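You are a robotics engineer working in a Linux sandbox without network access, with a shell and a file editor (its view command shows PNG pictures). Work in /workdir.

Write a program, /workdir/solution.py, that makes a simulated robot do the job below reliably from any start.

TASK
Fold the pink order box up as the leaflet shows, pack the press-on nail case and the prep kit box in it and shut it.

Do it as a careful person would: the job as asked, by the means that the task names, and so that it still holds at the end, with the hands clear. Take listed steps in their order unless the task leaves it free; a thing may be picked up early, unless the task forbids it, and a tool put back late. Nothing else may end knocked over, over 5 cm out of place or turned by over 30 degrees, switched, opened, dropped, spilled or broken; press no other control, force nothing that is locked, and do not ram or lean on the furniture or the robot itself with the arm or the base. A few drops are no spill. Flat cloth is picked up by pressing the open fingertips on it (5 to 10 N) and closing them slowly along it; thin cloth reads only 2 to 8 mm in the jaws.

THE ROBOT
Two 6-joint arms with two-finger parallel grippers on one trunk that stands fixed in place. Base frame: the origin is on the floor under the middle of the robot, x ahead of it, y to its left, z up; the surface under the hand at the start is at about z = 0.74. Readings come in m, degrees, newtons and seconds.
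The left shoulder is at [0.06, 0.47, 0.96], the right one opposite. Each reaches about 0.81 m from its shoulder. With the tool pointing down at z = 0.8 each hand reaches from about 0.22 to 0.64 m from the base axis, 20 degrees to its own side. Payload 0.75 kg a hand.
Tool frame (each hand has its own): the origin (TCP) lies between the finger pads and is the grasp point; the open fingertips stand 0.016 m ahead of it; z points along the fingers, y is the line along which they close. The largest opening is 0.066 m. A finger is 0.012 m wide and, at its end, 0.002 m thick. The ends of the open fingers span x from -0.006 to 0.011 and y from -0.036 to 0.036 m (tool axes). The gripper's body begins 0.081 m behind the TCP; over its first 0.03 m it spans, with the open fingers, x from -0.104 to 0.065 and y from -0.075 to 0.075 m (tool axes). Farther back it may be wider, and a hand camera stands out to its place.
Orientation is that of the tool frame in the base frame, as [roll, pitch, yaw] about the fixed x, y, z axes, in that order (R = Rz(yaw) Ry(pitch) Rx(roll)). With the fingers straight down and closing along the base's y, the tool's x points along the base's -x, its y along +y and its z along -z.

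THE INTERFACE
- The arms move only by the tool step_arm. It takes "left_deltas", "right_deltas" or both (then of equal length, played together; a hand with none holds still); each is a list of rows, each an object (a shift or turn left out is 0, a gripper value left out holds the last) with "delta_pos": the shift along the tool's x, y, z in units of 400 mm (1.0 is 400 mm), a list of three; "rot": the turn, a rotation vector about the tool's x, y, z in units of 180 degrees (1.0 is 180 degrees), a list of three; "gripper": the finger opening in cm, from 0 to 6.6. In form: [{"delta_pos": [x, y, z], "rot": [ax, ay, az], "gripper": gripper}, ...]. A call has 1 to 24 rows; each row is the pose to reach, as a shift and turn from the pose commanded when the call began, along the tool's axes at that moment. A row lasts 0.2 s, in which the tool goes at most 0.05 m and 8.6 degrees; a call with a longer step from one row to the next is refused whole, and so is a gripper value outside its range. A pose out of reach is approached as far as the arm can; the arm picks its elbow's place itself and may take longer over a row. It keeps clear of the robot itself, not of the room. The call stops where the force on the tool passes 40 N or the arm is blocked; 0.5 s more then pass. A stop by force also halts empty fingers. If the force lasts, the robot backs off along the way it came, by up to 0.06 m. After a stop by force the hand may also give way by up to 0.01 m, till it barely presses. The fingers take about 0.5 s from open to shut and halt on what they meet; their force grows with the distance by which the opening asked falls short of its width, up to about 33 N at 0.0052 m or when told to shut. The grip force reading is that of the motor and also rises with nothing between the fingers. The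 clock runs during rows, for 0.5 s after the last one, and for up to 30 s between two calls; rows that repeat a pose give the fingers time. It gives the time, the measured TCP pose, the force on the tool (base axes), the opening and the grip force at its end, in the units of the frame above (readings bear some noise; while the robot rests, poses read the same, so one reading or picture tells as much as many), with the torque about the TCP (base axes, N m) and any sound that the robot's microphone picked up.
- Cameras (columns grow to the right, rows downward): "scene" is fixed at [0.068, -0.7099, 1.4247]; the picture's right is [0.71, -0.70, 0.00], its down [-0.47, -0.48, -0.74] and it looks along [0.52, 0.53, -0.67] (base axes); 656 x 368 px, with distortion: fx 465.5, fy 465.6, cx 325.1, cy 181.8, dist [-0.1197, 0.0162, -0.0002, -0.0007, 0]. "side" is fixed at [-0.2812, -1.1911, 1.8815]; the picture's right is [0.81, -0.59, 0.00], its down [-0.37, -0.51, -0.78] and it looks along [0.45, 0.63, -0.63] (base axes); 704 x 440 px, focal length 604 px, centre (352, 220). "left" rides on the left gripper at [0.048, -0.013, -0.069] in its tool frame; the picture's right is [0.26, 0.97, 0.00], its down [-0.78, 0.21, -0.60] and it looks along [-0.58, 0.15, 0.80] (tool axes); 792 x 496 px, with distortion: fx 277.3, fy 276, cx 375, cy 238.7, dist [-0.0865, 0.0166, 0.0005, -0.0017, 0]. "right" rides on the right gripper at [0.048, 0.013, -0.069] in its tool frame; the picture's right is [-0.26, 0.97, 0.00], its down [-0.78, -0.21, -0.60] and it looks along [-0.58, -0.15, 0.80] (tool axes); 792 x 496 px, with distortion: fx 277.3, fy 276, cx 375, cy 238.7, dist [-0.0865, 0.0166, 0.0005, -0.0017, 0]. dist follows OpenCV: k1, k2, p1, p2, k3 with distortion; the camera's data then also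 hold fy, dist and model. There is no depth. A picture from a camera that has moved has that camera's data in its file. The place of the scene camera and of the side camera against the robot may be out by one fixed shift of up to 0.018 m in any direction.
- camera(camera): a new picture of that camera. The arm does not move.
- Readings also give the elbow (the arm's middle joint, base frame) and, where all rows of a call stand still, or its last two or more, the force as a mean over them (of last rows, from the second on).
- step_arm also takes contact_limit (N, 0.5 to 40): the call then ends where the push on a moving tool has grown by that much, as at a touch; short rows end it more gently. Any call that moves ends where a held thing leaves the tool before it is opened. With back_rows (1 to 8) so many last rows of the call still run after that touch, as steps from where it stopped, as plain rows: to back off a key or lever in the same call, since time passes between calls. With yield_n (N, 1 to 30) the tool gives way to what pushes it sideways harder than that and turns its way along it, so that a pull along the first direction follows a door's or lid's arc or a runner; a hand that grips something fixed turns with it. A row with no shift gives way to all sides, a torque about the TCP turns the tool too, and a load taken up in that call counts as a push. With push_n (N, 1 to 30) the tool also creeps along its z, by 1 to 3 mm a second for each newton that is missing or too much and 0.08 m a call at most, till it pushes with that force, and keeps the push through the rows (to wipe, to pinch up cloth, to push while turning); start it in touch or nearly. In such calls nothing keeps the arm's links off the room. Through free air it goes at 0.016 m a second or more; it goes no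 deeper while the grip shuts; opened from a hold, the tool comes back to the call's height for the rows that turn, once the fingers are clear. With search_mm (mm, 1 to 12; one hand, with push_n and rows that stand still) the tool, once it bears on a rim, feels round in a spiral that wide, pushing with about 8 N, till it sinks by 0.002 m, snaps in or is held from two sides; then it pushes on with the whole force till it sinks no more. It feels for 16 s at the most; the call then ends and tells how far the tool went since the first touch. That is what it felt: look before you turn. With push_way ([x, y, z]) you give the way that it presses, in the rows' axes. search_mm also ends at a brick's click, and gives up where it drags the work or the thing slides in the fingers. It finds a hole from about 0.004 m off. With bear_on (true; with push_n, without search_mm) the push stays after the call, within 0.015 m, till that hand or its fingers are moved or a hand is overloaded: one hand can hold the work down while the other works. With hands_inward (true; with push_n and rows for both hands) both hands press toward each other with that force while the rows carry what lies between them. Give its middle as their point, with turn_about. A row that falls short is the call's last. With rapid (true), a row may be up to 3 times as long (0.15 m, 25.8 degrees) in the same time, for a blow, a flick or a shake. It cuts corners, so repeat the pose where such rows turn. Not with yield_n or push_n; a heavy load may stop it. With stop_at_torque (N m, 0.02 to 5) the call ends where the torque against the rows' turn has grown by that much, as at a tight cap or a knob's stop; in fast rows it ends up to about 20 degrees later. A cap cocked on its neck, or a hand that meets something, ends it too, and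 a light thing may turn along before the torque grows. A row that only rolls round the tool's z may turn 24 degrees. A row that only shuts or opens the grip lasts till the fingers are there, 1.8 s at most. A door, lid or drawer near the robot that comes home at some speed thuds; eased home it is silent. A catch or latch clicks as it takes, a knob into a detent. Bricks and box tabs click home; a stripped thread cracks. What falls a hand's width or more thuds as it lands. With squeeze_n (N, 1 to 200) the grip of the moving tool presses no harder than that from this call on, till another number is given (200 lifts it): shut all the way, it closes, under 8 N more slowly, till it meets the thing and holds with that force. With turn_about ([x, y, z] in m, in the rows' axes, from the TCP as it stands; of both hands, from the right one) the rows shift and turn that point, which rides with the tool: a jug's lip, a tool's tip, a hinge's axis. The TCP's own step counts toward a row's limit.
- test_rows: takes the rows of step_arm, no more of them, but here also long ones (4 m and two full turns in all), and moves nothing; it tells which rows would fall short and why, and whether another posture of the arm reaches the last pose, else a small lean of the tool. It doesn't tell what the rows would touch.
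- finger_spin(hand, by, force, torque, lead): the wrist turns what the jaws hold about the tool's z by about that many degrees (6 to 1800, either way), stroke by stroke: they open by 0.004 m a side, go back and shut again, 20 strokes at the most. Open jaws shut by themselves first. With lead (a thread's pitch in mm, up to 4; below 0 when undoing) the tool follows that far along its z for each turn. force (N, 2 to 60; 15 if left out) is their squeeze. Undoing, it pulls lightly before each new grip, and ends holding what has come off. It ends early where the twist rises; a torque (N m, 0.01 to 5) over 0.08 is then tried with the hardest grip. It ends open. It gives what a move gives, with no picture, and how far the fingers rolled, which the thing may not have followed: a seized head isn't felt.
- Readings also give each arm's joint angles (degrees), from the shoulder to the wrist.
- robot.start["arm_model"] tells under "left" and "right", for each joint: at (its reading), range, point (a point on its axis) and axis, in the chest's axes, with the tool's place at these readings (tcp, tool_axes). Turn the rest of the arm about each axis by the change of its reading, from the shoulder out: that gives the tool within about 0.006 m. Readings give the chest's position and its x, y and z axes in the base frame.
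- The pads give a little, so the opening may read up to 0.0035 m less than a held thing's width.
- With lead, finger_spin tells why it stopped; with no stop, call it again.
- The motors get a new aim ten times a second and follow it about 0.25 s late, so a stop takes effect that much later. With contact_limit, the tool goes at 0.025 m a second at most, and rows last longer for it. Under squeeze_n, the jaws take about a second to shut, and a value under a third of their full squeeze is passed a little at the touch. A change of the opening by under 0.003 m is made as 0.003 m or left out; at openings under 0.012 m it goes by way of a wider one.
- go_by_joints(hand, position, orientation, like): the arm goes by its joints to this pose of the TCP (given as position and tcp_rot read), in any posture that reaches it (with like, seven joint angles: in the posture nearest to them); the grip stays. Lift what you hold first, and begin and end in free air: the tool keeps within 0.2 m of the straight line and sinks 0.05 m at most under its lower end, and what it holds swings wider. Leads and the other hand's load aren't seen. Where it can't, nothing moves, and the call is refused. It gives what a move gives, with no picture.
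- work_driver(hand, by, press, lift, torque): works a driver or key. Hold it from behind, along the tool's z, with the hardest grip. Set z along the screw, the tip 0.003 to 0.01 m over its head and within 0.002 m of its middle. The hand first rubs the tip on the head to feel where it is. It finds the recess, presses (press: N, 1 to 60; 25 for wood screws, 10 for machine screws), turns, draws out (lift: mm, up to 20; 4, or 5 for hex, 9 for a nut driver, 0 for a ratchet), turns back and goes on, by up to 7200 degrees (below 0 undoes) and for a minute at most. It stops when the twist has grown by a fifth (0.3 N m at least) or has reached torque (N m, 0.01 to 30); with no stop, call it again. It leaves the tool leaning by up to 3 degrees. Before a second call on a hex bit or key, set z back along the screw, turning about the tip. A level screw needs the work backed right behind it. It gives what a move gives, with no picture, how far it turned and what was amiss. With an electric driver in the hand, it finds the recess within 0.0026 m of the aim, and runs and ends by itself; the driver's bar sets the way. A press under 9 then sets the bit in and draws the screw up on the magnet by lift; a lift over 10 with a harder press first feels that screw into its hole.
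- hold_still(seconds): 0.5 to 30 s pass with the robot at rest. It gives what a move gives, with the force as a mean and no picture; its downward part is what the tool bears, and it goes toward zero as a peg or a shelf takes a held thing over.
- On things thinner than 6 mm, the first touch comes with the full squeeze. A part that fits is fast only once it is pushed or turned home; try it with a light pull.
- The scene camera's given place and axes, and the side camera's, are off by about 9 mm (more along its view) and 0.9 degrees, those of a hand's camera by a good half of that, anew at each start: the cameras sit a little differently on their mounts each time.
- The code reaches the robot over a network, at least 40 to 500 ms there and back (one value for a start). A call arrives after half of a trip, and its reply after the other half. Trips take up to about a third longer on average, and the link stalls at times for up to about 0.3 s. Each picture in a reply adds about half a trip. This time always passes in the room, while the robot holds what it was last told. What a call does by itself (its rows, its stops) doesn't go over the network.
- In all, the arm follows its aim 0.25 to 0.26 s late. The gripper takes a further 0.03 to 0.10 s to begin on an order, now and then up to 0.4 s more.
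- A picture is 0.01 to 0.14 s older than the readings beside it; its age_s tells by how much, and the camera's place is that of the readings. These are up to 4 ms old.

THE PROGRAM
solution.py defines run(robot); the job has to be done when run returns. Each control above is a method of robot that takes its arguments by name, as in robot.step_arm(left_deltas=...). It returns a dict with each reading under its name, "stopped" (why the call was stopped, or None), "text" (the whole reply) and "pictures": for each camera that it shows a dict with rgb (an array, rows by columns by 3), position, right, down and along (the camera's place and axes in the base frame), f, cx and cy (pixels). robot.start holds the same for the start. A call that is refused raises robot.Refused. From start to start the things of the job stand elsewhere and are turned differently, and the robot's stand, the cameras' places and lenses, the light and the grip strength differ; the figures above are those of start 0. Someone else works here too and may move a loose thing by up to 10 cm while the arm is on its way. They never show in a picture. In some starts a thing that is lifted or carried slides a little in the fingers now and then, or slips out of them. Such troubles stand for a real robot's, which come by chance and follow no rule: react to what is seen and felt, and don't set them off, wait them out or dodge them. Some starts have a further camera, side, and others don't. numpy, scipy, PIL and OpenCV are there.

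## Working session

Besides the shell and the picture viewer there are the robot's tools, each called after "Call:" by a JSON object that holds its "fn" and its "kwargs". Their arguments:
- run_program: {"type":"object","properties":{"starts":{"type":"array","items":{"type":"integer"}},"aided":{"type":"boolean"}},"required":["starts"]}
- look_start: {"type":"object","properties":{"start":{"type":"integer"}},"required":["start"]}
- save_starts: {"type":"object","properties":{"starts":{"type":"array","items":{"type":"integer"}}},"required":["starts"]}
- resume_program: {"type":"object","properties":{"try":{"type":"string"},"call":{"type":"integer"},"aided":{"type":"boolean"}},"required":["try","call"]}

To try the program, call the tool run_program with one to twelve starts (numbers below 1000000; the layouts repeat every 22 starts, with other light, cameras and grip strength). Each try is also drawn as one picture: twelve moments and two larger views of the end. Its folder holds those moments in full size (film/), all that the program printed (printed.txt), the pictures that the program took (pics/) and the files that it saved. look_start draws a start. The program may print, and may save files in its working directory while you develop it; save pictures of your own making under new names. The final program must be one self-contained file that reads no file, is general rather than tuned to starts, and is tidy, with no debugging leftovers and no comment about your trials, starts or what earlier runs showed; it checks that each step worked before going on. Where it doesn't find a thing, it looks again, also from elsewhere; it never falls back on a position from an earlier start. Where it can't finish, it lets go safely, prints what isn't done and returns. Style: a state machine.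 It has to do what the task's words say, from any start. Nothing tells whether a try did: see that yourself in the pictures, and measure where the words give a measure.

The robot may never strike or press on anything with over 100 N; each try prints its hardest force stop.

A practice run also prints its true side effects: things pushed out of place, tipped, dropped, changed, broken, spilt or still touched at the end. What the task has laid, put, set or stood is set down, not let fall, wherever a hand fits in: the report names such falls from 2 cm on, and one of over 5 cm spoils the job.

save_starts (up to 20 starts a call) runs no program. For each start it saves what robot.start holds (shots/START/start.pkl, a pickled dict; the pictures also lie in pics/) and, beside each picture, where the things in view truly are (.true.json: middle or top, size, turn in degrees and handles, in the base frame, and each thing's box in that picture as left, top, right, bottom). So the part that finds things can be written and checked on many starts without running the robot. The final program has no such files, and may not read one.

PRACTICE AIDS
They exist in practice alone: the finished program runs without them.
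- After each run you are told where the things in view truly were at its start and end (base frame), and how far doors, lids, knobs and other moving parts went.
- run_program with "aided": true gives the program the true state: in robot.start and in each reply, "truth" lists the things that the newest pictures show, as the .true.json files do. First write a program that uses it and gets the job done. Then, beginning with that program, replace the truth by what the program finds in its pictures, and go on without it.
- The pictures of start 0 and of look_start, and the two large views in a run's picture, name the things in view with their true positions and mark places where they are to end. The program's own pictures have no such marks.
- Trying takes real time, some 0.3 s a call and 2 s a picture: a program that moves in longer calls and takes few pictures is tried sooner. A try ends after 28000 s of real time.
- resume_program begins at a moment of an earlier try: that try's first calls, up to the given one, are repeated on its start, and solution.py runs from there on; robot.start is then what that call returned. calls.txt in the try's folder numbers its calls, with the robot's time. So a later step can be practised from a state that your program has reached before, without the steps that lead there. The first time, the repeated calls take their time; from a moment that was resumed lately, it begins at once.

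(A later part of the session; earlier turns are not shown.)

```bash
cd /workdir; cat dev/geo.py; cat dev/steps.py
```

```text
from lib import *
import cv2
from scipy.spatial import ConvexHull
HT=0.00125
def _rect(u0,u1,v0,v1): return [(u0,v0),(u1,v0),(u1,v1),(u0,v1)]
# name: (parent, hinge point, outward direction, outline) in flat mm
PAN={'base':(None,None,None,_rect(-66.7,66.7,-86.5,86.5)),
 'front':('base',(-66.7,0),(-1,0),_rect(-123.6,-66.7,-89,89)),
 'top':('front',(-123.6,0),(-1,0),_rect(-130.3,-123.6,-84.5,84.5)),
 'inner':('top',(-130.3,0),(-1,0),[(-130.3,84.5),(-186,82),(-186,-82),(-130.3,-84.5)]),
 'back':('base',(66.7,0),(1,0),_rect(66.7,123.7,-87.5,87.5)),
 'lid':('back',(123.7,0),(1,0),_rect(123.7,246.9,-82,82)),
 'flap':('lid',(246.9,0),(1,0),[(246.9,-76),(294.5,-66),(294.5,66),(246.9,76)])}
for n,s in(('L',1),('R',-1)):
    m=lambda P:[(u,v*s) for u,v in P]
    PAN['side'+n]=('base',(0,86.5*s),(0,s),m(_rect(-63.3,63.3,86.5,144)))
    for e,k in(('f',-1),('b',1)):
        PAN[e+'ear'+n]=('side'+n,(63.3*k,0),(k,0),m([(63.3*k,90.5),(122.7*k,90.5),(122.7*k,132.8),(104*k,142.3),(63.3*k,142.3)]))
    PAN['wing'+n]=('lid',(0,82*s),(0,s),m([(131.5,82),(134,94),(140,102),(158,117.5),(184,131),(222,131),(238,82)]))
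def frames(ang):
    F={}
    for n,(p,h,d,o) in PAN.items():
        if p is None: F[n]=np.eye(4); continue
        R=rv(np.cross([d[0],d[1],0],[0,0,1.])*np.radians(ang.get(n,0))); c=np.array([h[0]/1000,h[1]/1000,HT])
        F[n]=F[p]@T(R,c-R@c)
    return F
def pt(ang,n,u,v,z=0.0):
    """point given in flat mm on panel n (z from the mid plane, + = inner face)"""
    return (frames(ang)[n]@[u/1000,v/1000,HT+z/1000,1])[:3]
def _box(x0,x1,y0,y1,z0,z1): return np.array([(x,y,z) for x in(x0,x1) for y in(y0,y1) for z in(z0,z1)],float)
def hand(w,h):
    w=w*500; P={}
    for n,s in(('f+',1),('f-',-1)):
        P[n]=np.array([(x,s*(w+y),z) for z,x0,x1,y0,y1 in((16,-1.35,8.3,-.44,1.8),(-10,-10.5,13.7,2,13),(-40,-21,21,3.5,23),(-55,-27,27,4,26),(-72,-22,22,4,26)) for x in(x0,x1) for y in(y0,y1)])
    P['rail']=_box(-28,28,-76,76,-102,-72); P['house']=_box(-42,26,-26,26,-200,-100); P['dummy']=_box(-115,-42,-26,26,-140,-92)
    c=13 if h=='right' else -13; P['cam']=_box(28,64,c-13,c+13,-92,-68)
    return {k:v/1000 for k,v in P.items()}
def _samp(V,st=0.004):
    H=ConvexHull(V); out=[V]
    for a,b,c in V[H.simplices]:
        n=int(max(np.linalg.norm(b-a),np.linalg.norm(c-a))/st)+1; i,j=np.meshgrid(np.arange(n+1),np.arange(n+1)); k=i+j<=n
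        out.append(a+np.outer(i[k]/n,b-a)+np.outer(j[k]/n,c-a))
    Q=np.vstack(out); return Q[np.unique(np.round(Q/st*1.5),axis=0,return_index=True)[1]],H.equations
_c={}
def hparts(w,h):
    k=(round(w,3),h)
    if k not in _c:
        _c[k]={}
        for n,V in hand(w,h).items():
            S,E=_samp(V,0.002 if n[0]=='f' else 0.005); _c[k][n]=(np.vstack([S,V]),E)
    return _c[k]
def sd(E,P): return (P@E[:,:3].T+E[:,3]).max(1)
_pe={n:ConvexHull(np.array([(u/1000,v/1000,z) for u,v in o for z in(0,2*HT)])).equations for n,(p,h,d,o) in PAN.items()}
def clear(ang,hands,B=None,lim=0.008,skip=()):
    """hands: {h:(pose in box frame,w)}; lists pairs closer than lim (mm)"""
    F=frames(ang); out={}
    W={h:{n:(S@M[:3,:3].T+M[:3,3],E,inv(M)) for n,(S,E) in hparts(w,h).items()} for h,(M,w) in hands.items()}
    for h in W:
        for n,(S,E,I) in W[h].items():
            out[h[0]+n,'table']=S[:,2].min()
            if B is not None:
                X=S@B[:3,:3].T+B[:3,3]; out[h[0]+n,'slab']=np.hypot(np.maximum(X[:,0]-0.172,0),np.maximum(X[:,2]-0.832,0)).min()-0.02
            if S[:,2].min()>0.25: continue
            for p,Fp in F.items(): out[h[0]+n,p]=sd(_pe[p],(S-Fp[:3,3])@Fp[:3,:3]).min()
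    if len(W)==2:
        for n,(S,E,I) in W['left'].items():
            for m,(S2,E2,I2) in W['right'].items(): out['l'+n,'r'+m]=sd(E2,S@I2[:3,:3].T+I2[:3,3]).min()
    return {k:round(v*1000,1) for k,v in out.items() if v<lim and k[1] not in skip}
def draw(ang,hands,views=((0,0),(-90,0),(-90,90)),c=(0,0,0.07),sc=1000,size=(400,330),extra=()):
    polys=[]; F=frames(ang)
    for n,(p,h,d,o) in PAN.items(): polys.append((np.array([(F[n]@[u/1000,v/1000,HT,1])[:3] for u,v in o]),(230,140,160)))
    for h,(M,w) in hands.items():
        for n,V in hand(w,h).items():
            V=V@M[:3,:3].T+M[:3,3]
            for s in ConvexHull(V).simplices: polys.append((V[s],(90,160,90) if h=='left' else (90,120,200)))
    ims=[]
    for az,el in views:
        a,e=np.radians([az,el]); d=np.array([np.cos(a)*np.cos(e),np.sin(a)*np.cos(e),-np.sin(e)]) if az!=-90 else np.array([0,np.cos(e),-np.sin(e)]); r=np.array([np.sin(a),-np.cos(a),0]) if az!=-90 else np.array([1.,0,0]); dn=np.cross(d,r)
        im=np.full((size[1],size[0],3),255,np.uint8); Z=np.full(size[::-1],1e9); X,Y=np.meshgrid(np.arange(size[0]),np.arange(size[1]))
        for P,col in polys:
            Q=P-c; px=np.c_[Q@r*sc+size[0]/2,Q@dn*sc+size[1]/2]; n=unit(np.cross(P[1]-P[0],P[2]-P[0])+1e-15); m=np.zeros(size[::-1],np.uint8)
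            cv2.fillPoly(m,[np.round(px).astype(np.int32)],1); z=Q@d
            if abs(n@d)>0.05: k=np.linalg.lstsq(np.c_[px,np.ones(len(px))],z,rcond=None)[0]; D=np.clip(k[0]*X+k[1]*Y+k[2],z.min(),z.max())
            else: D=np.full(X.shape,z.min())
            if col[0]>200: cv2.polylines(m,[np.round(px).astype(np.int32)],True,2)
            k=(m>0)&(D<Z+1e-4); Z[k]=D[k]; im[k]=np.array(col)*(0.55+0.45*abs(n@unit(d+.4*dn+.3*r))); im[k&(m==2)]=(90,0,30)
        ims.append(im)
    return np.hstack(ims)
def show(rows): cv2.imwrite('/workdir/v.png',np.vstack(rows)[...,::-1])
from rig import *
from geo import pt,frames
H={1:'left',-1:'right'}
def O(s,tilt,spin=0,az=90): return ori(-s*az,tilt,-s*spin)
def tb(g,fresh=None):
    if fresh: g.pic(fresh); tr=g.tr
    else: tr=g.last['truth']
    for t in tr:
        if t['name']=='pink order box': g.B=T(Rz(t['yaw']+90),[t['centre'][0],t['centre'][1],0.74])
def wait(g,sec):
    g.last=g.r.hold_still(seconds=sec); g.n+=1
    for A in g.arm.values(): A.read(g.last)
def up(g,h,dz=0.06,dv=0.0,**kw):
    G=inv(g.B)@g.arm[h].goal(); g.go(**{h:T(None,[0,dv,dz])@G},**kw)
def angle(g,n): return [t['now'] for t in g.last['truth'] if t['name'].endswith(n)][0]
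def hold(g,s,u,v,tilt=20,spin=0,F=11,az=90,z=0.0025):
    h=H[s]; R=O(s,tilt,spin,az); z=z+0.0048*np.sin(np.radians(tilt))+0.001
    g.go(**{h:[at([u,v+s*0.02,0.10],R),at([u,v,0.02],R)]},grip={h:0.0})
    g.go(**{h:[at([u,v,z],R),(at([u,v,z],R),[0,0,-F])]},dp=0.008,hold=1,free=False); g.say('hold',h)
def park(g,s,v=0.2,u=0.0,z=0.13):
    h=H[s]; p=g.tip(h); R=(inv(g.B)@g.arm[h].goal())[:3,:3]
    g.go(**{h:[at([p[0],p[1]+s*0.01,max(p[2],0.085)],R),at([u,s*v,z],O(s,35,45))]})
def shift(g,h,d): return T(None,d)@inv(g.B)@g.arm[h].goal()
def bite(g,s,E,n,tilt=20,az=90,F=8):
    """lower fingertip against the cut edge at E (n: inward)"""
    h=H[s]; R=O(s,tilt,90,az); y=s*0.015; E=np.array([E[0],E[1],0]); n=np.array([n[0],n[1],0])
    P=lambda d,z: at(E+n*d+[0,0,z],R,y)
    g.go(**{h:[P(-0.03,0.08),P(-0.015,0.02),P(-0.007,0.008)]},grip={h:0.03},hold=1)
    g.go(**{h:P(-0.005,-0.002)},dp=0.004,hold=1,free=False); p=g.tip(h,y); z0=max(p[2],0.001)
    g.go(**{h:P(0.009,z0)},dp=0.004,hold=1,free=False); q=g.tip(h,y); d=(q-E)@n
    print('bite',h,'down',((p-E)@n*1000).round(1),round(z0*1000,1),'then',(d*1000).round(1),(q[2]*1000).round(1),g.truth())
    return R,y,z0
def side(g,s,amax=138,dwell=20):
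    h=H[s]; S='side'+('L' if s>0 else 'R'); g.skip=(S,'fear'+S[-1],'bear'+S[-1]); tb(g); R,y,z0=bite(g,s,(0,s*0.144),(0,-s))
    def arc(a,r,t,F=0): a=np.radians(a); d=np.array([0,s*np.cos(a),np.sin(a)]); return (at([0,s*0.0865,z0]+r*d,O(s,t,90),y),-F*d)
    g.go(**{h:[arc(a,0.0565,20,6.5) for a in np.arange(3,34,5)]},hold=1,free=False); g.say('lift',h,y)
    g.go(**{h:[arc(33,0.058,20),arc(30,0.07,22),arc(12,0.07,28),arc(2.5,0.064,32)]},hold=1,free=False); print('drop',g.truth())
    g.go(**{h:[arc(*k) for k in((3,.056,32),(5,.05,32),(14,.047,32),(25,.046,32),(37,.045,32),(50,.045,32),(62,.045,34))]},hold=1,free=False); g.say('under',h,y)
    if angle(g,h+' side')<30 and g.r: raise SystemExit
    g.go(**{h:[arc(a,0.045,t) for a,t in zip(np.linspace(70,amax,8),np.linspace(35,45,8))]},hold=1,free=False); g.say('over',h,y)
    wait(g,dwell)
    g.go(**{h:[arc(a,0.045,45) for a in np.linspace(amax,55,6)]+[arc(45,0.09,45)]},hold=1,free=False); print('rest',g.truth()); g.ang[S]=88; g.skip=()
def ear(g,s,k,amax=135,dwell=3,sa=88):
    h=H[s]; S='L' if s>0 else 'R'; e=('f' if k<0 else 'b')+'ear'+S; R=O(s,22,25*k); g.skip=(e,)
    P=lambda a,off,dz=0:at(pt({'side'+S:sa,e:a},e,k*103,s*128,-off)+[0,0,dz],R)
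    g.go(**{h:[P(0,30,0.05),P(0,30)]},grip={h:0.0})
    g.go(**{h:[P(a,10) for a in np.linspace(0,amax,12)]},hold=1,free=False); print('ear',g.truth())
    wait(g,dwell)
    g.go(**{h:[P(a,10) for a in np.linspace(amax,55,6)]+[P(45,12,0.05)]},free=False); print(' rest',g.truth()); g.ang[e]=80; g.skip=()
NAME={'sideL':'left side','sideR':'right side','front':'front wall','back':'back wall','wingL':'left lid wing','wingR':'right lid wing','flap':'lid flap'}
def lift(g,s,pan,E,n,p=0.012,amax=25,tilt=20,az=90):
    h=H[s]; R=O(s,tilt,90,az); y=s*0.015; e=np.array([E[0],E[1],0])/1000; n=np.array([n[0],n[1],0.]); tb(g); Z=np.array([0,0,1.])
    P=lambda d,z: at(e+n*d+[0,0,z],R,y)
    g.go(**{h:[P(-0.03,0.07),P(-0.015,0.02),P(-0.008,0.008)]},grip={h:0.03},hold=1)
    g.go(**{h:P(-0.007,-0.002)},dp=0.004,hold=1,free=False); q=g.tip(h,y); z0=max(q[2],0.001); o=[f'{(q-e)@n*1000:.1f} z{z0*1000:.1f}']
    g.go(**{h:P(0.010,z0)},dp=0.004,hold=1,free=False); q=g.tip(h,y); o+=[f'{(q-e)@n*1000:.1f} z{q[2]*1000:.1f}|']
    arc=lambda a:pt({pan:a},pan,*E)+Z*(z0-0.00125)
    lead=0.003
    for a in (amax*0.45,amax*0.8,amax):
        g.go(**{h:at(arc(a)+n*p+Z*lead,R,y)},dp=0.0017,hold=1,free=False); r=g.tip(h,y)-arc(a); lead=np.clip(lead-r[2],0,0.02); o.append(f'{angle(g,NAME[pan]):.0f}({r@n*1000:.1f},{r[2]*1000:.1f})')
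    g.go(**{h:[at(arc(amax)-n*0.003,R,y),at(arc(amax)-n*0.015,R,y)]},dp=0.006,free=False)
    print(pan,h[0],*o,'rest',angle(g,NAME[pan]),g.truth().split(' t')[0])
    return z0
def over(g,s,pan,u,v0,L,z0,amax=138,dwell=20,az=90):
    h=H[s]; y=s*0.015; r0=L-0.012
    def arc(a,r,t): a=np.radians(a); return at([u,s*(v0+r*np.cos(a)),z0+r*np.sin(a)],O(s,t,90,az),y)
    g.go(**{h:[arc(12,L+.012,28),arc(1.5,L+.008,32)]},hold=1)
    g.go(**{h:[arc(*k) for k in((1.5,L,32),(3,L-.007,32),(12,r0+.002,32),(25,r0+.001,32),(37,r0,32),(50,r0,32),(62,r0,34))]},dp=0.006,hold=1,free=False); g.say('under',h,y)
    if angle(g,NAME[pan])<30 and g.r: return
    g.go(**{h:[arc(a,r0,t) for a,t in zip(np.linspace(70,amax,8),np.linspace(35,45,8))]},hold=1,free=False); g.say('over',h,y)
    wait(g,dwell)
    g.go(**{h:[arc(a,r0,45) for a in np.linspace(amax,55,6)]+[arc(45,0.09,45)]},hold=1,free=False); print('rest',g.truth()); g.ang[pan]=88
def side(g,s,**k):
    S='L' if s>0 else 'R'; g.skip=('side'+S,'fear'+S,'bear'+S); z0=lift(g,s,'side'+S,(0,144*s),(0,-s)); over(g,s,'side'+S,0,0.0855,0.0585,z0,**k); g.skip=()
def lift(g,s,pan,E,n,N=15,amax=26,tilt=10,az=90):
    h=H[s]; R=O(s,tilt,90,az); y=s*0.015; e=np.array([E[0],E[1],0])/1000; n=np.array([n[0],n[1],0.]); tb(g); Z=np.array([0,0,1.])
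    P=lambda d,z: at(e+n*d+[0,0,z],R,y)
    g.go(**{h:[P(-0.025,0.07),P(-0.015,0.02),P(-0.008,0.008)]},grip={h:0.03},hold=1)
    g.go(**{h:P(-0.007,-0.002)},dp=0.004,hold=1,free=False); q=g.tip(h,y); z0=max(q[2],0.001); o=[f'{(q-e)@n*1000:.1f} z{z0*1000:.1f}']
    g.go(**{h:P(0.010,z0)},dp=0.004,hold=1,free=False); q=g.tip(h,y); d=(q-e)@n; o+=[f'{d*1000:.1f} z{q[2]*1000:.1f}|']
    arc=lambda a:pt({pan:a},pan,*E)+Z*(z0-0.00125)+n*d
    W=lambda a,N,dz=0:(at(arc(a)+Z*dz,R,y),N*(n*np.cos(np.radians(a))-Z*np.sin(np.radians(a))))
    g.go(**{h:[(P(0.007,z0-0.001),n*N/2),W(0,N,-0.002)]},dp=0.004,free=False)
    for a in (amax*0.45,amax*0.8,amax):
        g.go(**{h:W(a,N)},dp=0.0025,free=False); r=g.tip(h,y)-arc(a); o.append(f'{angle(g,NAME[pan]):.0f}({r@n*1000:.1f},{r[2]*1000:.1f})')
    g.go(**{h:[W(amax,0),at(arc(amax)-n*0.015,R,y)]},dp=0.006,free=False)
    print(pan,h[0],*o,'rest',angle(g,NAME[pan]),g.truth().split(' t')[0])
    return z0
def drag(g,s,d,F=7,mu=0.4):
    h=H[s]; G=inv(g.B)@g.arm[h].goal(); d=g.B[:3,:3].T@np.array([d[0],d[1],0.]); B0=g.B.copy()
    g.go(**{h:[(G,[0,0,-F]),(T(None,d)@G,unit(d)*mu*F+[0,0,-F]),(T(None,d)@G,[0,0,-11])]},dp=0.008,hold=1,free=False)
    if g.r is None: g.B=g.B@T(None,d)
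    tb(g); print('drag',1000*(g.B-B0)[:2,3],g.truth(),1000*g.tip(h))
def ear(g,s,k,amax=150,dwell=10,sa=85):
    h=H[s]; S='L' if s>0 else 'R'; e=('f' if k<0 else 'b')+'ear'+S; R=O(s,22,25*k); g.skip=(e,); tb(g)
    P=lambda a,off,dz=0:at(pt({'side'+S:sa,e:a},e,k*103,s*128,-off)+[0,0,dz],R)
    g.go(**{h:[P(0,30,0.05),P(0,30)]},grip={h:0.0})
    g.go(**{h:[P(a,9) for a in np.linspace(0,amax,12)]},hold=1,free=False); print('ear',g.err(h),g.truth())
    wait(g,dwell)
    g.go(**{h:[P(a,9) for a in np.linspace(amax,55,6)]+[P(45,12,0.05)]},free=False); print(' rest',g.truth()); g.ang[e]=80; g.skip=()
def earpose(s,k,a,sa=88,r=44,z=32,lean=8,dz=0.0):
    S='L' if s>0 else 'R'; e=('f' if k<0 else 'b')+'ear'+S; F=frames({'side'+S:sa,e:a})[e]
    out=F[:3,:3]@[k,0,0]; upv=F[:3,:3]@[0,s,0]; l=np.radians(lean)
    R=toolR(-upv*np.cos(l)+out*np.sin(l),-out)
    return at(pt({'side'+S:sa,e:a},e,k*(63.3+r),s*(86.5+z))+[0,0,dz],R)
def ear(g,s,k,amax=145,dwell=10,sa=86,lean=8,F=12):
    h=H[s]; S='L' if s>0 else 'R'; e=('f' if k<0 else 'b')+'ear'+S; g.skip=(e,); tb(g); sa0=angle(g,h+' side') if g.r else 83
    P=lambda a,dz=0,sa=sa:earpose(s,k,a,sa,lean=lean,dz=dz)
    g.go(**{h:[P(0,0.06,sa0),P(0,0,sa0)]},grip={h:0.025},hold=1)
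    g.go(**{h:P(0,0,sa0)},grip={h:0.0},hold=4,squeeze_n=F,free=False); o=[]
    for a0,a1 in((0,30),(30,90),(90,amax)):
        g.go(**{h:[P(a) for a in np.linspace(a0,a1,7)[1:]]},hold=1,free=False); o.append(f'{g.err(h)} {g.truth()}')
    print('ear',*o,sep='\n  ')
    wait(g,dwell)
    g.go(**{h:[P(a) for a in np.linspace(amax,85,6)]},free=False)
    g.go(**{h:P(85)},grip={h:0.025},hold=3,free=False)
    g.go(**{h:P(85,0.06)},free=False); print(' rest',g.truth()); g.ang[e]=80; g.skip=()
def carry(g,s,x,y,yaw,u=0.0,lift=0.002):
    h=H[s]; tb(g); S='side'+h[0].upper(); g.skip=(S,); sa=angle(g,h+' side') if g.r else 83
    F=frames({S:sa})[S]; R=toolR(-F[:3,:3]@[0,s,0],[-1,0,0]); P=lambda dz:at(pt({S:sa},S,u,s*(86.5+34))+[0,0,dz],R)
    g.go(**{h:[P(0.06),P(0)]},grip={h:0.025},hold=1)
    g.go(**{h:P(0)},grip={h:0.0},hold=4,squeeze_n=15,free=False)
    B0=g.B.copy(); B1=T(Rz(yaw),[x,y,0.74])
    g.go(**{h:[interp(B0,B1,f)@P(lift) for f in np.linspace(0,1,20)]+[B1@P(0)]},box=False,hold=1,dr=4,free=False); g.B=B1
    g.go(**{h:P(0)},grip={h:0.025},hold=3,free=False); g.go(**{h:P(0.06)}); print('carried',g.truth()); g.skip=()
def away(g,s,y=0.2,x=0.33,z=0.90):
    h=H[s]; G=g.arm[h].goal(); p=(G@np.r_[TIP,1])[:3]
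    g.go(**{h:[T(None,[0,s*0.01,max(0,0.83-p[2])])@G,at([x,s*y,z],O(s,25,60))]},box=False)
def angs(g,*n): return '/'.join(f'{angle(g,k):.0f}' for k in n) if g.r else ''
def hold2(g,s,u,v,tilt,spin,az,F=11):
    h=H[s]; R=O(s,tilt,spin,az); z=0.0035+0.0048*np.sin(np.radians(tilt)); tb(g)
    g.go(**{h:[at([u,v,0.10],R),at([u,v,0.02],R)]},grip={h:0.0})
    g.go(**{h:[at([u,v,z],R),(at([u,v,z],R),[0,0,-F])]},dp=0.008,hold=1,free=False); g.say('hold',h)
def edge(g,s,E,n,az,names,N=7,zs=(8,16,24,32,40),tilt=10,pull=0.008):
    h=H[s]; R=O(s,tilt,90,az); y=s*0.015; e=np.array([E[0],E[1],0])/1000; n=np.array([n[0],n[1],0.]); tb(g); Z=np.array([0,0,1.])
    P=lambda d,z: at(e+n*d+[0,0,z],R,y)
    g.go(**{h:[P(-0.02,0.07),P(-0.015,0.02),P(-0.009,0.008)]},grip={h:0.03},hold=1)
    g.go(**{h:P(-0.008,-0.002)},dp=0.004,hold=1,free=False); q=g.tip(h,y); z0=max(q[2],0.001); o=[f'{(q-e)@n*1000:.1f} z{z0*1000:.1f}']
    g.go(**{h:P(0.007,z0)},dp=0.004,hold=1,free=False); q=g.tip(h,y); d=(q-e)@n; o+=[f'{d*1000:.1f} z{q[2]*1000:.1f}|']
    for z in np.array(zs)/1000:
        dd=d+pull*(z/0.04)**2; g.go(**{h:(P(dd,z0+z),n*N+Z*min(2,z*100))},dp=0.0025,free=False); q=g.tip(h,y); o.append(f'{angs(g,*names)}({(q-e)@n*1000:.0f},{(q[2]-z0)*1000:.0f})')
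    g.go(**{h:[P(dd,z0+z),P(-0.015,z0+z)]},dp=0.006,free=False)
    print(*o,'rest',angs(g,*names),g.truth().split(' t')[0]); return z0
FW=('front wall','wall top','inner wall'); BW=('back wall','box lid','lid flap')
def fw(a,psi): return {'front':a,'top':psi/2,'inner':psi/2}
def chain_lift(g,s,pan,E,n,az,names,angf,amax=24,N=6,tilt=10,v=0):
    h=H[s]; R=O(s,tilt,90,az); y=s*0.015; e=np.array([E[0],E[1],0])/1000; n=np.array([n[0],n[1],0.]); tb(g); Z=np.array([0,0,1.])
    P=lambda d,z: at(e+n*d+[0,0,z],R,y)
    g.go(**{h:[P(-0.02,0.07),P(-0.015,0.02),P(-0.009,0.008)]},grip={h:0.03},hold=1)
    g.go(**{h:P(-0.008,-0.002)},dp=0.004,hold=1,free=False); q=g.tip(h,y); z0=max(q[2],0.001); o=[f'{(q-e)@n*1000:.1f} z{z0*1000:.1f}']
    g.go(**{h:P(0.007,z0)},dp=0.004,hold=1,free=False); q=g.tip(h,y); d=(q-e)@n; o+=[f'{d*1000:.1f} z{q[2]*1000:.1f}|']
    def W(a,N=N,out=0):
        A=angf(a); b=np.radians(sum(A.values())-min(22,2*a+8)); return (at(pt(A,pan,*E)+Z*(z0-0.00125)+n*(d-out),O(s,tilt,90,az),y),N*(n*np.cos(b)-Z*np.sin(b)))
    for a0,a1 in((0,.3),(.3,.6),(.6,.8),(.8,1)):
        g.go(**{h:[W(a) for a in np.linspace(a0,a1,4)[1:]*amax]},dp=0.004,free=False); o.append(angs(g,*names))
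    g.go(**{h:[W(amax,0),W(amax,0,0.015)]},dp=0.006,free=False)
    print(*o,'rest',angs(g,*names),g.truth().split(' t')[0]); return z0
def fw2(a,psi,t,v=0,d=42,z0=0.0): return at(pt(fw(a,psi),'inner',-130.3-d,v,-1.25)+[0,0,z0],O(1,t,90,0),0.015)
def fw3(a,psi,t,w,v=0,d=40,off=2.5): return at(pt(fw(a,psi),'inner',-130.3-d,v,-off),O(1,t,90,0),-w/2)
def snd(g): return [f'{k}:{v}' for k,v in g.last.items() if 'sound' in k or 'heard' in k or 'microph' in k] if g.r else ''
def refold(g,s,amax=151,dw=20):
    h=H[s]; S=h[0].upper(); tb(g); g.skip=('side'+S,'fear'+S,'bear'+S)
    def arc(a,r,t): a=np.radians(a); return at([0,s*(0.0855+r*np.cos(a)),0.0018+r*np.sin(a)],O(s,t,90),s*0.015)
    g.go(**{h:[arc(50,0.1,40),arc(50,0.046,40)]},grip={h:0.03})
    g.go(**{h:[arc(a,0.046,40) for a in np.linspace(70,amax,8)]},hold=1,free=False); a=angs(g,h+' side',h+' front ear'); wait(g,dw)
    g.go(**{h:[arc(a,0.046,40) for a in np.linspace(amax,55,8)]+[arc(50,0.1,40)]},hold=1,free=False); print('refold',a,g.truth()); g.skip=(); g.ang.update({'side'+S:91,'fear'+S:-25,'bear'+S:-25})
def ear(g,s,k,amax=147,dwell=5,sa=89,lean=8,F=12):
    h=H[s]; S='L' if s>0 else 'R'; e=('f' if k<0 else 'b')+'ear'+S; g.skip=(e,); tb(g); sa0,a0=(angle(g,h+' side'),angle(g,h+(' front' if k<0 else ' back')+' ear')) if g.r else (90,-25)
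    P=lambda a,dz=0,sa=sa:earpose(s,k,a,sa,lean=lean,dz=dz)
    g.go(**{h:[P(a0,0.06,sa0),P(a0,0,sa0)]},grip={h:0.025},hold=1)
    g.go(**{h:P(a0,0,sa0)},grip={h:0.0},hold=4,squeeze_n=F,free=False)
    g.go(**{h:[P(a) for a in np.linspace(a0,amax,16)[1:]]},hold=1,free=False)
    wait(g,dwell)
    g.go(**{h:[P(a) for a in np.linspace(amax,85,6)]},free=False)
    g.go(**{h:P(85)},grip={h:0.025},hold=3,free=False)
    g.go(**{h:P(85,0.06)},free=False); print('ear',g.truth()); g.ang[e]=85; g.skip=()
def front1(g):
    hold2(g,-1,0.033,0,15,135,180,F=14); g.skip=('front','top','inner')
    z0=chain_lift(g,1,'inner',(-186,0),(1,0),0,FW,lambda a:fw(a,min(1.6*a,20)),amax=26)
    L=lambda u,z,t:at([u,0,z],O(1,t,90,0),0.015)
    g.go(left=[L(-0.2,0.03,25),L(-0.197,z0+0.001,32)],hold=1)
    g.go(left=[L(-0.186,z0+0.001,32),L(-0.179,z0+0.002,32),fw2(8,5,32),fw2(15,8,32),fw2(30,12,32)],dp=0.006,hold=1,free=False)
    for P in([(45,14,35),(60,16,38),(75,19,42),(90,22,45)],[(90,35,45),(90,50,45),(90,65,45)],[(90,80,45),(90,92,45),(90,100,45)]):
        g.go(left=[fw2(*p) for p in P],dp=0.012,hold=1,free=False); print(g.err('left'),g.truth())
    wait(g,3)
    g.go(left=[fw2(*p) for p in((90,80,45),(80,60,45),(60,50,45),(45,45,45),(35,35,45))],free=False)
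    L=lambda u,z,t,w:at([u/1000,0,z/1000],O(1,t,90,0),w/2000)
    g.go(left=[L(-150,80,45,30),L(-175,60,50,30),L(-175,27,55,66)]); print('rest',g.truth())
    G=g.arm['right'].goal(); g.go(right=[G,T(None,[0,0,0.03])@G,T(None,[0,-0.02,0.10])@G],box=False); hold2(g,-1,0.105,0,20,150,180,F=14)
def front2(g):
    L=lambda u,z,t,w:at([u/1000,0,z/1000],O(1,t,90,0),w/2000); g.skip=('front','top','inner')
    g.go(left=L(-175,27,55,66),grip={'left':0.066},hold=2)
    for P in([(-110,30,55,66),(-85,36,55,66),(-69.5,38,55,66)],[(-69.5,38,40,60)],[(-69.5,38,25,53)],[(-69.5,38,12,47)],[(-69.5,34,0,40)],[(-69.5,24,0,27)],[(-69,22,0,17)],[(-68,20,0,9)]):
        w=P[-1][3]/1000
        g.go(left=[L(*p) for p in P],grip={'left':w if w>0.012 else 0},dp=0.008,hold=2,free=False,squeeze_n=200); print(g.err('left'),g.arm['left'].w,angs(g,*FW,'left front ear','right front ear','left side','right side'),snd(g))
    wait(g,2); print(g.truth(),snd(g)); g.ckpt('squeezed')
    G=inv(g.B)@g.arm['left'].goal(); g.go(left=G,grip={'left':0.03},hold=3); print(g.truth(),snd(g))
def front2(g):
    L=lambda u,z,t,w:at([u/1000,0,z/1000],O(1,t,90,0),w/2000); g.skip=('front','top','inner')
    g.go(left=L(-175,27,55,66),grip={'left':0.066},hold=2)
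    for P in([(-110,30,55,66),(-85,36,55,66),(-70,38,55,66)],[(-70,38,40,60)],[(-70,38,25,53)],[(-70,38,12,47),(-70,34,0,47)],[(-70,20,0,40),(-70,6,0,40)],[(-69.5,6,0,28)],[(-69,6,0,20)],[(-68,6,0,9)]):
        w=P[-1][3]/1000
        g.go(left=[L(*p) for p in P],grip={'left':w if w>0.012 else 0},dp=0.008,hold=2,free=False,squeeze_n=200); print(g.err('left'),g.arm['left'].w,g.last['left_grasp_force'],g.arm['right'].F[2],angs(g,*FW,'left front ear','right front ear','left side','right side'),snd(g))
    wait(g,2); print(g.truth(),snd(g)); g.ckpt('squeezed')
    G=inv(g.B)@g.arm['left'].goal(); g.go(left=G,grip={'left':0.03},hold=3); print(g.truth(),snd(g))
```

```bash
cd /workdir; cat dev/lib.py dev/cam.py dev/blank.py dev/fing.py dev/dry.py dev/mont.py
```

```text
import numpy as np, pickle, time
from scipy.spatial.transform import Rotation as Rot
def rpy(a): return Rot.from_euler('xyz',a,degrees=True).as_matrix()
def rv(v): return Rot.from_rotvec(v).as_matrix()
def logR(R): return Rot.from_matrix(R).as_rotvec()
def unit(v): v=np.array(v,float); return v/np.linalg.norm(v)
def T(R=None,p=None):
    M=np.eye(4)
    if R is not None: M[:3,:3]=R
    if p is not None: M[:3,3]=p
    return M
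def inv(M): return T(M[:3,:3].T,-M[:3,:3].T@M[:3,3])
def toolR(z,x):
    z=unit(z); x=np.array(x,float); x=unit(x-z*(x@z)); return np.column_stack([x,np.cross(z,x),z])
def Rz(d): return rv([0,0,np.radians(d)])
def Ry(d): return rv([0,np.radians(d),0])
def Rx(d): return rv([np.radians(d),0,0])
DOWN=toolR([0,0,-1],[-1,0,0])
IDX=[0,1,3,4,5,6]
def skew(a): return np.array([[0,-a[2],a[1]],[a[2],0,-a[0]],[-a[1],a[0],0]])
class Kin:
    def __init__(s,start,side):
        m=start['arm_model'][side]
        C=T(np.array(start['chest axes']).T,start['chest position'])
        s.at=np.radians(np.array(m['at'])[IDX]); s.rng=np.radians(np.array(m['range'])[IDX])
        s.pt=[C[:3,:3]@m['point'][i]+C[:3,3] for i in IDX]
        s.ax=[unit(C[:3,:3]@m['axis'][i]) for i in IDX]
        s.K=[skew(a) for a in s.ax]; s.K2=[k@k for k in s.K]
        s.M=C@T(Rot.from_matrix(np.array(m['tool_axes']).T).as_matrix(),m['tcp'])
    def fk(s,q,jac=False):
        R=np.eye(3);p=np.zeros(3);A=[];P=[]
        for i in range(6):
            A.append(R@s.ax[i]);P.append(R@s.pt[i]+p)
            d=q[i]-s.at[i]; r=np.eye(3)+np.sin(d)*s.K[i]+(1-np.cos(d))*s.K2[i]
            p=p+R@(s.pt[i]-r@s.pt[i]); R=R@r
        M=T(R,p)@s.M
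        if not jac: return M
        A=np.array(A);P=np.array(P)
        return M,np.vstack([np.cross(A,M[:3,3]-P).T,A.T]),A,P
    def ik(s,G,q):
        q=np.array(q,float)
        for _ in range(60):
            M,J,_,_=s.fk(q,True)
            e=np.r_[G[:3,3]-M[:3,3],logR(G[:3,:3]@M[:3,:3].T)]
            if np.abs(e).max()<1e-6: break
            d=J.T@np.linalg.solve(J@J.T+1e-5*np.eye(6),e)
            q+=d*min(1,0.3/np.abs(d).max())
        return q,np.abs(e).max()
def interp(A,B,f):
    return T(A[:3,:3]@rv(logR(A[:3,:3].T@B[:3,:3])*f),A[:3,3]+(B[:3,3]-A[:3,3])*f)
def dist(A,B): return np.linalg.norm(A[:3,3]-B[:3,3]),np.degrees(np.linalg.norm(logR(A[:3,:3].T@B[:3,:3])))
class Rig:
    def __init__(s,robot):
        s.r=robot; s.last=robot.start; s.log=[]
        s.cmd={h:s.pose(h) for h in('left','right')}
        s.kin={h:Kin(robot.start,h) for h in('left','right')} if 'arm_model' in robot.start else None
        s.log.append(('start',{k:v for k,v in robot.start.items()},None))
    def pose(s,h): return T(rpy(s.last[h+'_tcp_rot']),s.last[h+'_position'])
    def q(s,h): return np.radians(np.array(s.last[h+'_joint angles'])[IDX])
    def rows(s,paths,grip={},**kw):
        n=max(len(p) for p in paths.values())
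        for a in range(0,n,24):
            args={}
            for h,p in paths.items():
                p=(list(p)+[p[-1]]*n)[:n][a:a+24]; I=inv(s.cmd[h]); R=[]
                for G in p:
                    D=I@G; row={'delta_pos':(D[:3,3]/0.4).tolist(),'rot':(logR(D[:3,:3])/np.pi).tolist()}
                    if h in grip: row['gripper']=grip[h]*100
                    R.append(row)
                args[h+'_deltas']=R; s.cmd[h]=p[-1].copy()
            s.last=s.r.step_arm(**args,**kw)
            s.log.append(('move',s.last,{h:c.copy() for h,c in s.cmd.items()}))
            if s.last['stopped']: print('STOP',s.last['stopped']); return False
        return True
    def line(s,A,B,dp=0.03,dr=7):
        d,r=dist(A,B); n=max(1,int(np.ceil(max(d/dp,r/dr))))
        return [interp(A,B,(i+1)/n) for i in range(n)]
    def go(s,left=None,right=None,dp=0.03,dr=7,grip={},hold=0,**kw):
        P={}
        for h,G in(('left',left),('right',right)):
            if G is None: continue
            if not isinstance(G,list): G=[G]
            A=s.cmd[h];P[h]=[]
            for B in G: P[h]+=s.line(A,B,dp,dr);A=B
            P[h]+=[A]*hold
        return s.rows(P,grip,**kw)
    def pic(s,c):
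        r=s.r.camera(camera=c); s.log.append(('pic',r,dict(cam=c,last=s.last))); return r
    def save(s): pickle.dump(s.log,open('log.pkl','wb'))
import numpy as np,cv2
from lib import *
class Cam:
    def __init__(s,p):
        s.rgb=p['rgb']; s.K=np.array([[p['f'],0,p['cx']],[0,p.get('fy',p['f']),p['cy']],[0,0,1.]]); s.d=np.array(p.get('dist',np.zeros(5)),float)
        s.M=T(Rot.from_matrix(np.column_stack([p['right'],p['down'],p['along']])).as_matrix(),p['position'])
    def proj(s,P,M=None):
        M=s.M if M is None else M
        X=(np.atleast_2d(P)-M[:3,3])@M[:3,:3]; z=np.maximum(X[:,2],1e-4); x=X[:,0]/z;y=X[:,1]/z; r2=x*x+y*y
        k1,k2,p1,p2,k3=s.d; g=1+k1*r2+k2*r2*r2+k3*r2**3
        return np.c_[s.K[0,0]*(x*g+2*p1*x*y+p2*(r2+2*x*x))+s.K[0,2],s.K[1,1]*(y*g+p1*(r2+2*y*y)+2*p2*x*y)+s.K[1,2]]
    def rays(s,px):
        n=cv2.undistortPointsIter(np.array(px,float).reshape(-1,1,2),s.K,s.d,None,None,(3,50,1e-9)).reshape(-1,2); return np.c_[n,np.ones(len(n))]
    def ortho(s,B,ur,vr,res,z=0.0,M=None):
        u=np.arange(ur[0],ur[1],res);v=np.arange(vr[1],vr[0],-res)
        U,V=np.meshgrid(u,v); P=np.c_[U.ravel(),V.ravel(),np.full(U.size,z)]@B[:3,:3].T+B[:3,3]
        px=s.proj(P,M).astype(np.float32)
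        return cv2.remap(s.rgb,px[:,0].reshape(U.shape),px[:,1].reshape(U.shape),cv2.INTER_CUBIC)
from cam import *
from scipy.ndimage import map_coordinates as mc, gaussian_filter as gf
TH=0.0025
# half outline (v>0), mm, from the front end to the lid flap
HALF=np.array([(-186,0),(-186,32),(-189,33),(-189,64),(-186,65),(-186,82),(-124,84.5),(-124,89),(-122.7,90.5),(-122.7,132.8),(-104,142.3),(-63.3,142.3),(-63.3,144),(63.3,144),(63.3,142.3),(104,142.3),(122.7,132.8),(122.7,90),(124,86),(131.5,83),(134,94),(140,102),(158,117.5),(184,131),(222,131),(238,83),(247,82),(247,76),(294.5,66),(294.5,0)],float)
def model(half=HALF,step=0.006):
    P=[];N=[];K=[];ID=[]
    for sg in(1,-1):
        h=half*[1,sg]/1000
        for i in range(len(h)-1):
            a,b=h[i],h[i+1];L=np.linalg.norm(b-a)
            if L<0.012: continue
            t=(b-a)/L;n=np.array([-t[1],t[0]])*sg
            for f in np.linspace(0.003/L,1-0.003/L,int(L/step)+1):
                P.append(np.r_[a+(b-a)*f,0]);N.append(np.r_[n,0]);K.append(0);ID.append(i)
    cre=[((-66.7,-80),(-66.7,80)),((66.7,-80),(66.7,80)),((123.7,-76),(123.7,76)),((246.9,-70),(246.9,70))]
    for sg in(1,-1): cre+=[((-58,86.5*sg),(58,86.5*sg)),((-63.3,95*sg),(-63.3,138*sg)),((63.3,95*sg),(63.3,138*sg)),((135,82*sg),(228,82*sg))]
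    for j,(a,b) in enumerate(cre):
        a=np.array(a)/1000;b=np.array(b)/1000;L=np.linalg.norm(b-a);t=(b-a)/L
        for f in np.linspace(0,1,int(L/step)+1): P.append(np.r_[a+(b-a)*f,TH]);N.append([t[1],-t[0],0]);K.append(1);ID.append(100+j)
    return np.array(P),np.array(N),np.array(K),np.array(ID)
def fit(c,M,mod=None,ranges=(30,30,20,12,8,5,4,4),verbose=False):
    """M: camera pose in the blank's frame"""
    P0,N,K,ID=mod or model()
    f=c.rgb.astype(float); D=gf(f[...,0]-f[...,1],0.6); Lm=gf(f.mean(2),0.6); H,W=D.shape
    pink=(D/(3*Lm+20))
    for rg in ranges:
        P=P0.copy(); away=((M[:3,3]-P)*N).sum(1)<0; P[(K==0)&away,2]=TH
        X=(P-M[:3,3])@M[:3,:3]; ok=(X[:,2]>0.02)&(np.hypot(X[:,0],X[:,1])<1.9*X[:,2])
        px=c.proj(P,M); t=c.proj(P+np.cross([0,0,1],N)*1e-3,M)-px; n=np.c_[t[:,1],-t[:,0]]; n/=np.linalg.norm(n,axis=1)[:,None]+1e-12
        dn=c.proj(P+N*1e-3,M)-px; sc=(dn*n).sum(1); n*=np.sign(sc)[:,None]; sc=np.abs(sc)
        ok&=(px[:,0]>4)&(px[:,0]<W-5)&(px[:,1]>4)&(px[:,1]<H-5)
        s=np.arange(-rg-4,rg+4.01,0.5); S=px[:,None]+n[:,None]*s[None,:,None]
        g=lambda I:mc(I,[S[...,1],S[...,0]],order=1,mode='nearest')
        d=g(D);l=g(Lm);pk=g(pink)
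        e0=(d[:,6:-10]-d[:,10:-6])*(pk[:,2:-14]>0.07)*(pk[:,16:]<0.05)*(l[:,16:]>32)
        e1=((l[:,2:-14]+l[:,14:-2])/2-l[:,8:-8])*(pk[:,0:-16]>0.07)*(pk[:,16:]>0.07)*(pk[:,8:-8]>0.09)*3
        e=np.where(K[:,None]==0,e0,e1); j=np.clip(e.argmax(1),1,e.shape[1]-2); I=np.arange(len(j))
        a,b,cc=e[I,j-1],e[I,j],e[I,j+1]; off=s[8:-8][j]+0.25*np.clip((a-cc)/(a-2*b+cc-1e-9),-1,1)
        good=ok&(b>9)&((K==0)|(rg<=12))
        if good.sum()<15: return M,None
        tgt=px+n*off[:,None]
        for it in range(4):
            p0=c.proj(P[good],M); r=((tgt[good]-p0)*n[good]).sum(1)
            J=np.stack([((c.proj(P[good],M@T(rv(dx[3:]),dx[:3]))-p0)*n[good]).sum(1)/1e-5 for dx in np.eye(6)*1e-5],1)
            w=1/(1+(r/max(rg/5,0.7))**2)
            dx=np.linalg.solve(J.T@(J*w[:,None])+np.diag([1e4]*3+[1e3]*3)*(rg/10)**2,J.T@(w*r)); M=M@T(rv(dx[3:]),dx[:3])
    return M,dict(H=J.T@(J*w[:,None]),n=int(good.sum()),nok=int(ok.sum()),rms=float(np.median(np.abs(r))),res=r/sc[good],ID=ID[good],P=P[good],px=tgt[good],all=px[ok],sc=sc[good],away=away[good])
from cam import *
from scipy.ndimage import map_coordinates as mc, gaussian_filter as gf
FP=np.array([8.3,-1.35,-0.44,1.8,0.207,0.415,0.35,0.094])
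def finger_pts(w,fp=FP):
    xa,xb,yi,yo,sa,so,sb,si=fp; P=[];D=[];S=[]
    for sg in(1,-1):
        m=np.array([1,sg,1.])
        A=np.array([xa,w*500+yi,16]);Bp=np.array([xb,w*500+yi,16]);Ao=np.array([xa,w*500+yo,16])
        for a,d,ts,s in((A,Bp-A,np.linspace(.2,.8,8),1),(Ao,np.array([sa,so,-1]),np.linspace(2,22,8),-1),(Bp,np.array([-sb,si,-1]),np.linspace(2,22,8),1)):
            for t in ts: P.append((a+d*t)*m/1000);D.append(unit(d*m));S.append(s*sg)
    return np.array(P),np.array(D),np.array(S)
def finger_fit(c,C,w,fp=FP):
    """C: nominal camera pose in the tool frame"""
    L=np.log(gf(c.rgb.astype(float).mean(2),0.7)+15); Lin=gf(c.rgb.astype(float).mean(2),0.5)
    P,D,S=finger_pts(w,fp)
    def geo(C):
        px=c.proj(P,C); t=c.proj(P+D*1e-4,C)-px; t/=np.linalg.norm(t,axis=1)[:,None]
        return px,np.c_[t[:,1],-t[:,0]]*-S[:,None]
    g=lambda I,X:mc(I,[X[...,1],X[...,0]],order=1,mode='nearest')
    px,n=geo(C)
    J=np.stack([(c.proj(P,T(None,d)@C)-px)/1e-4 for d in np.eye(3)*1e-4],-1)
    G=np.array(np.meshgrid(*[np.arange(-10,10.1,0.8)/1000]*3)).reshape(3,-1).T
    X=px[None]+np.einsum('pij,gj->gpi',J,G)
    sc=np.clip(g(L,X+2*n)-g(L,X-2*n),-0.2,0.7).mean(1); C=T(None,G[sc.argmax()])@C
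    for it in range(4):
        px,n=geo(C); s=np.arange(-5,5.01,0.25); v=g(Lin,px[:,None]+n[:,None]*s[None,:,None])
        e=v[:,8:]-v[:,:-8]; j=np.clip(e.argmax(1),1,e.shape[1]-2);I=np.arange(len(j)); a,b,cc=e[I,j-1],e[I,j],e[I,j+1]
        r=s[4:-4][j]+0.125*np.clip((a-cc)/(a-2*b+cc-1e-9),-1,1); ok=b>15
        A=np.einsum('pij,pi->pj',J,n); wt=ok/(1+(r/0.8)**2)
        dx=np.linalg.solve(A.T@(A*wt[:,None])+1e4*np.eye(3),A.T@(wt*r)); C=T(None,dx)@C
    return C,dict(ok=ok,r=r,px=px+n*r[:,None],n=n,score=sc.max())
"""dry run of solution.run: perfect tracking, reports clearances"""
import sys; sys.path.insert(0,'/workdir/dev'); sys.path.insert(0,'/workdir')
import rig,geo,steps,builtins,traceback
from rig import *
worst={}; snaps=[]
def rows(s,paths,grip={},free=True,**kw):
    n=max(len(p) for p in paths.values()); tag=[f.name+str(f.lineno) for f in traceback.extract_stack() if f.filename.endswith(('steps.py','solution.py'))]; tag='/'.join(tag)
    for h,w in grip.items(): s.arm[h].w=w
    for i in range(n):
        for h,p in paths.items():
            A=s.arm[h]
            try: A.aim(*p[min(i,len(p)-1)]); A.q=A.qd.copy()
            except ValueError as e: worst.setdefault(tag,{})['IK',h]=-1
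        if i%2==0 or i==n-1:
            hs={h:(inv(s.B)@A.true(),A.w) for h,A in s.arm.items()}
            for k,v in geo.clear(s.ang,hs,s.B,lim=0.005,skip=getattr(s,'skip',())).items():
                if k[0][1]=='f' and k[1] in('table','base'): continue
                d=worst.setdefault(tag,{}); d[k]=min(d.get(k,99),v)
    snaps.append((tag,dict(s.ang),hs)); return True
Rig2.rows=rows; Rig2.pic=lambda s,c:None; Rig2.ckpt=lambda s,n='':None; Rig2.save=lambda s:None; steps.tb=lambda *a:None; steps.angle=lambda *a:0; steps.wait=lambda *a:None
_p=print; builtins.print=lambda *a,**k:None
import solution; solution.run(None); builtins.print=_p
for t,d in worst.items(): print(t,' '.join(f'{a}:{b}={v:.0f}' for (a,b),v in d.items()))
if len(sys.argv)>1: geo.show([geo.draw(a,h) for t,a,h in snaps if any(t.endswith(x) for x in sys.argv[1:])][:4])
import sys,glob
from PIL import Image,ImageDraw
def mont(files,cols,scale,out='/workdir/v.png',crop=None,rot=0):
    ims=[Image.open(f).convert('RGB') for f in files]
    if crop: ims=[i.crop(crop) for i in ims]
    if rot: ims=[i.rotate(rot) for i in ims]
    w=int(max(i.size[0] for i in ims)*scale);h=int(max(i.size[1] for i in ims)*scale)
    W=Image.new('RGB',(w*cols,h*((len(ims)+cols-1)//cols)))
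    for k,(i,f) in enumerate(zip(ims,files)):
        i=i.resize((int(i.size[0]*scale),int(i.size[1]*scale)),Image.LANCZOS); ImageDraw.Draw(i).text((3,3),f.split('/')[-1],fill=(255,255,0))
        W.paste(i,((k%cols)*w,(k//cols)*h))
    W.save(out)
if __name__=='__main__': mont(sys.argv[3:],int(sys.argv[1]),float(sys.argv[2]))
```

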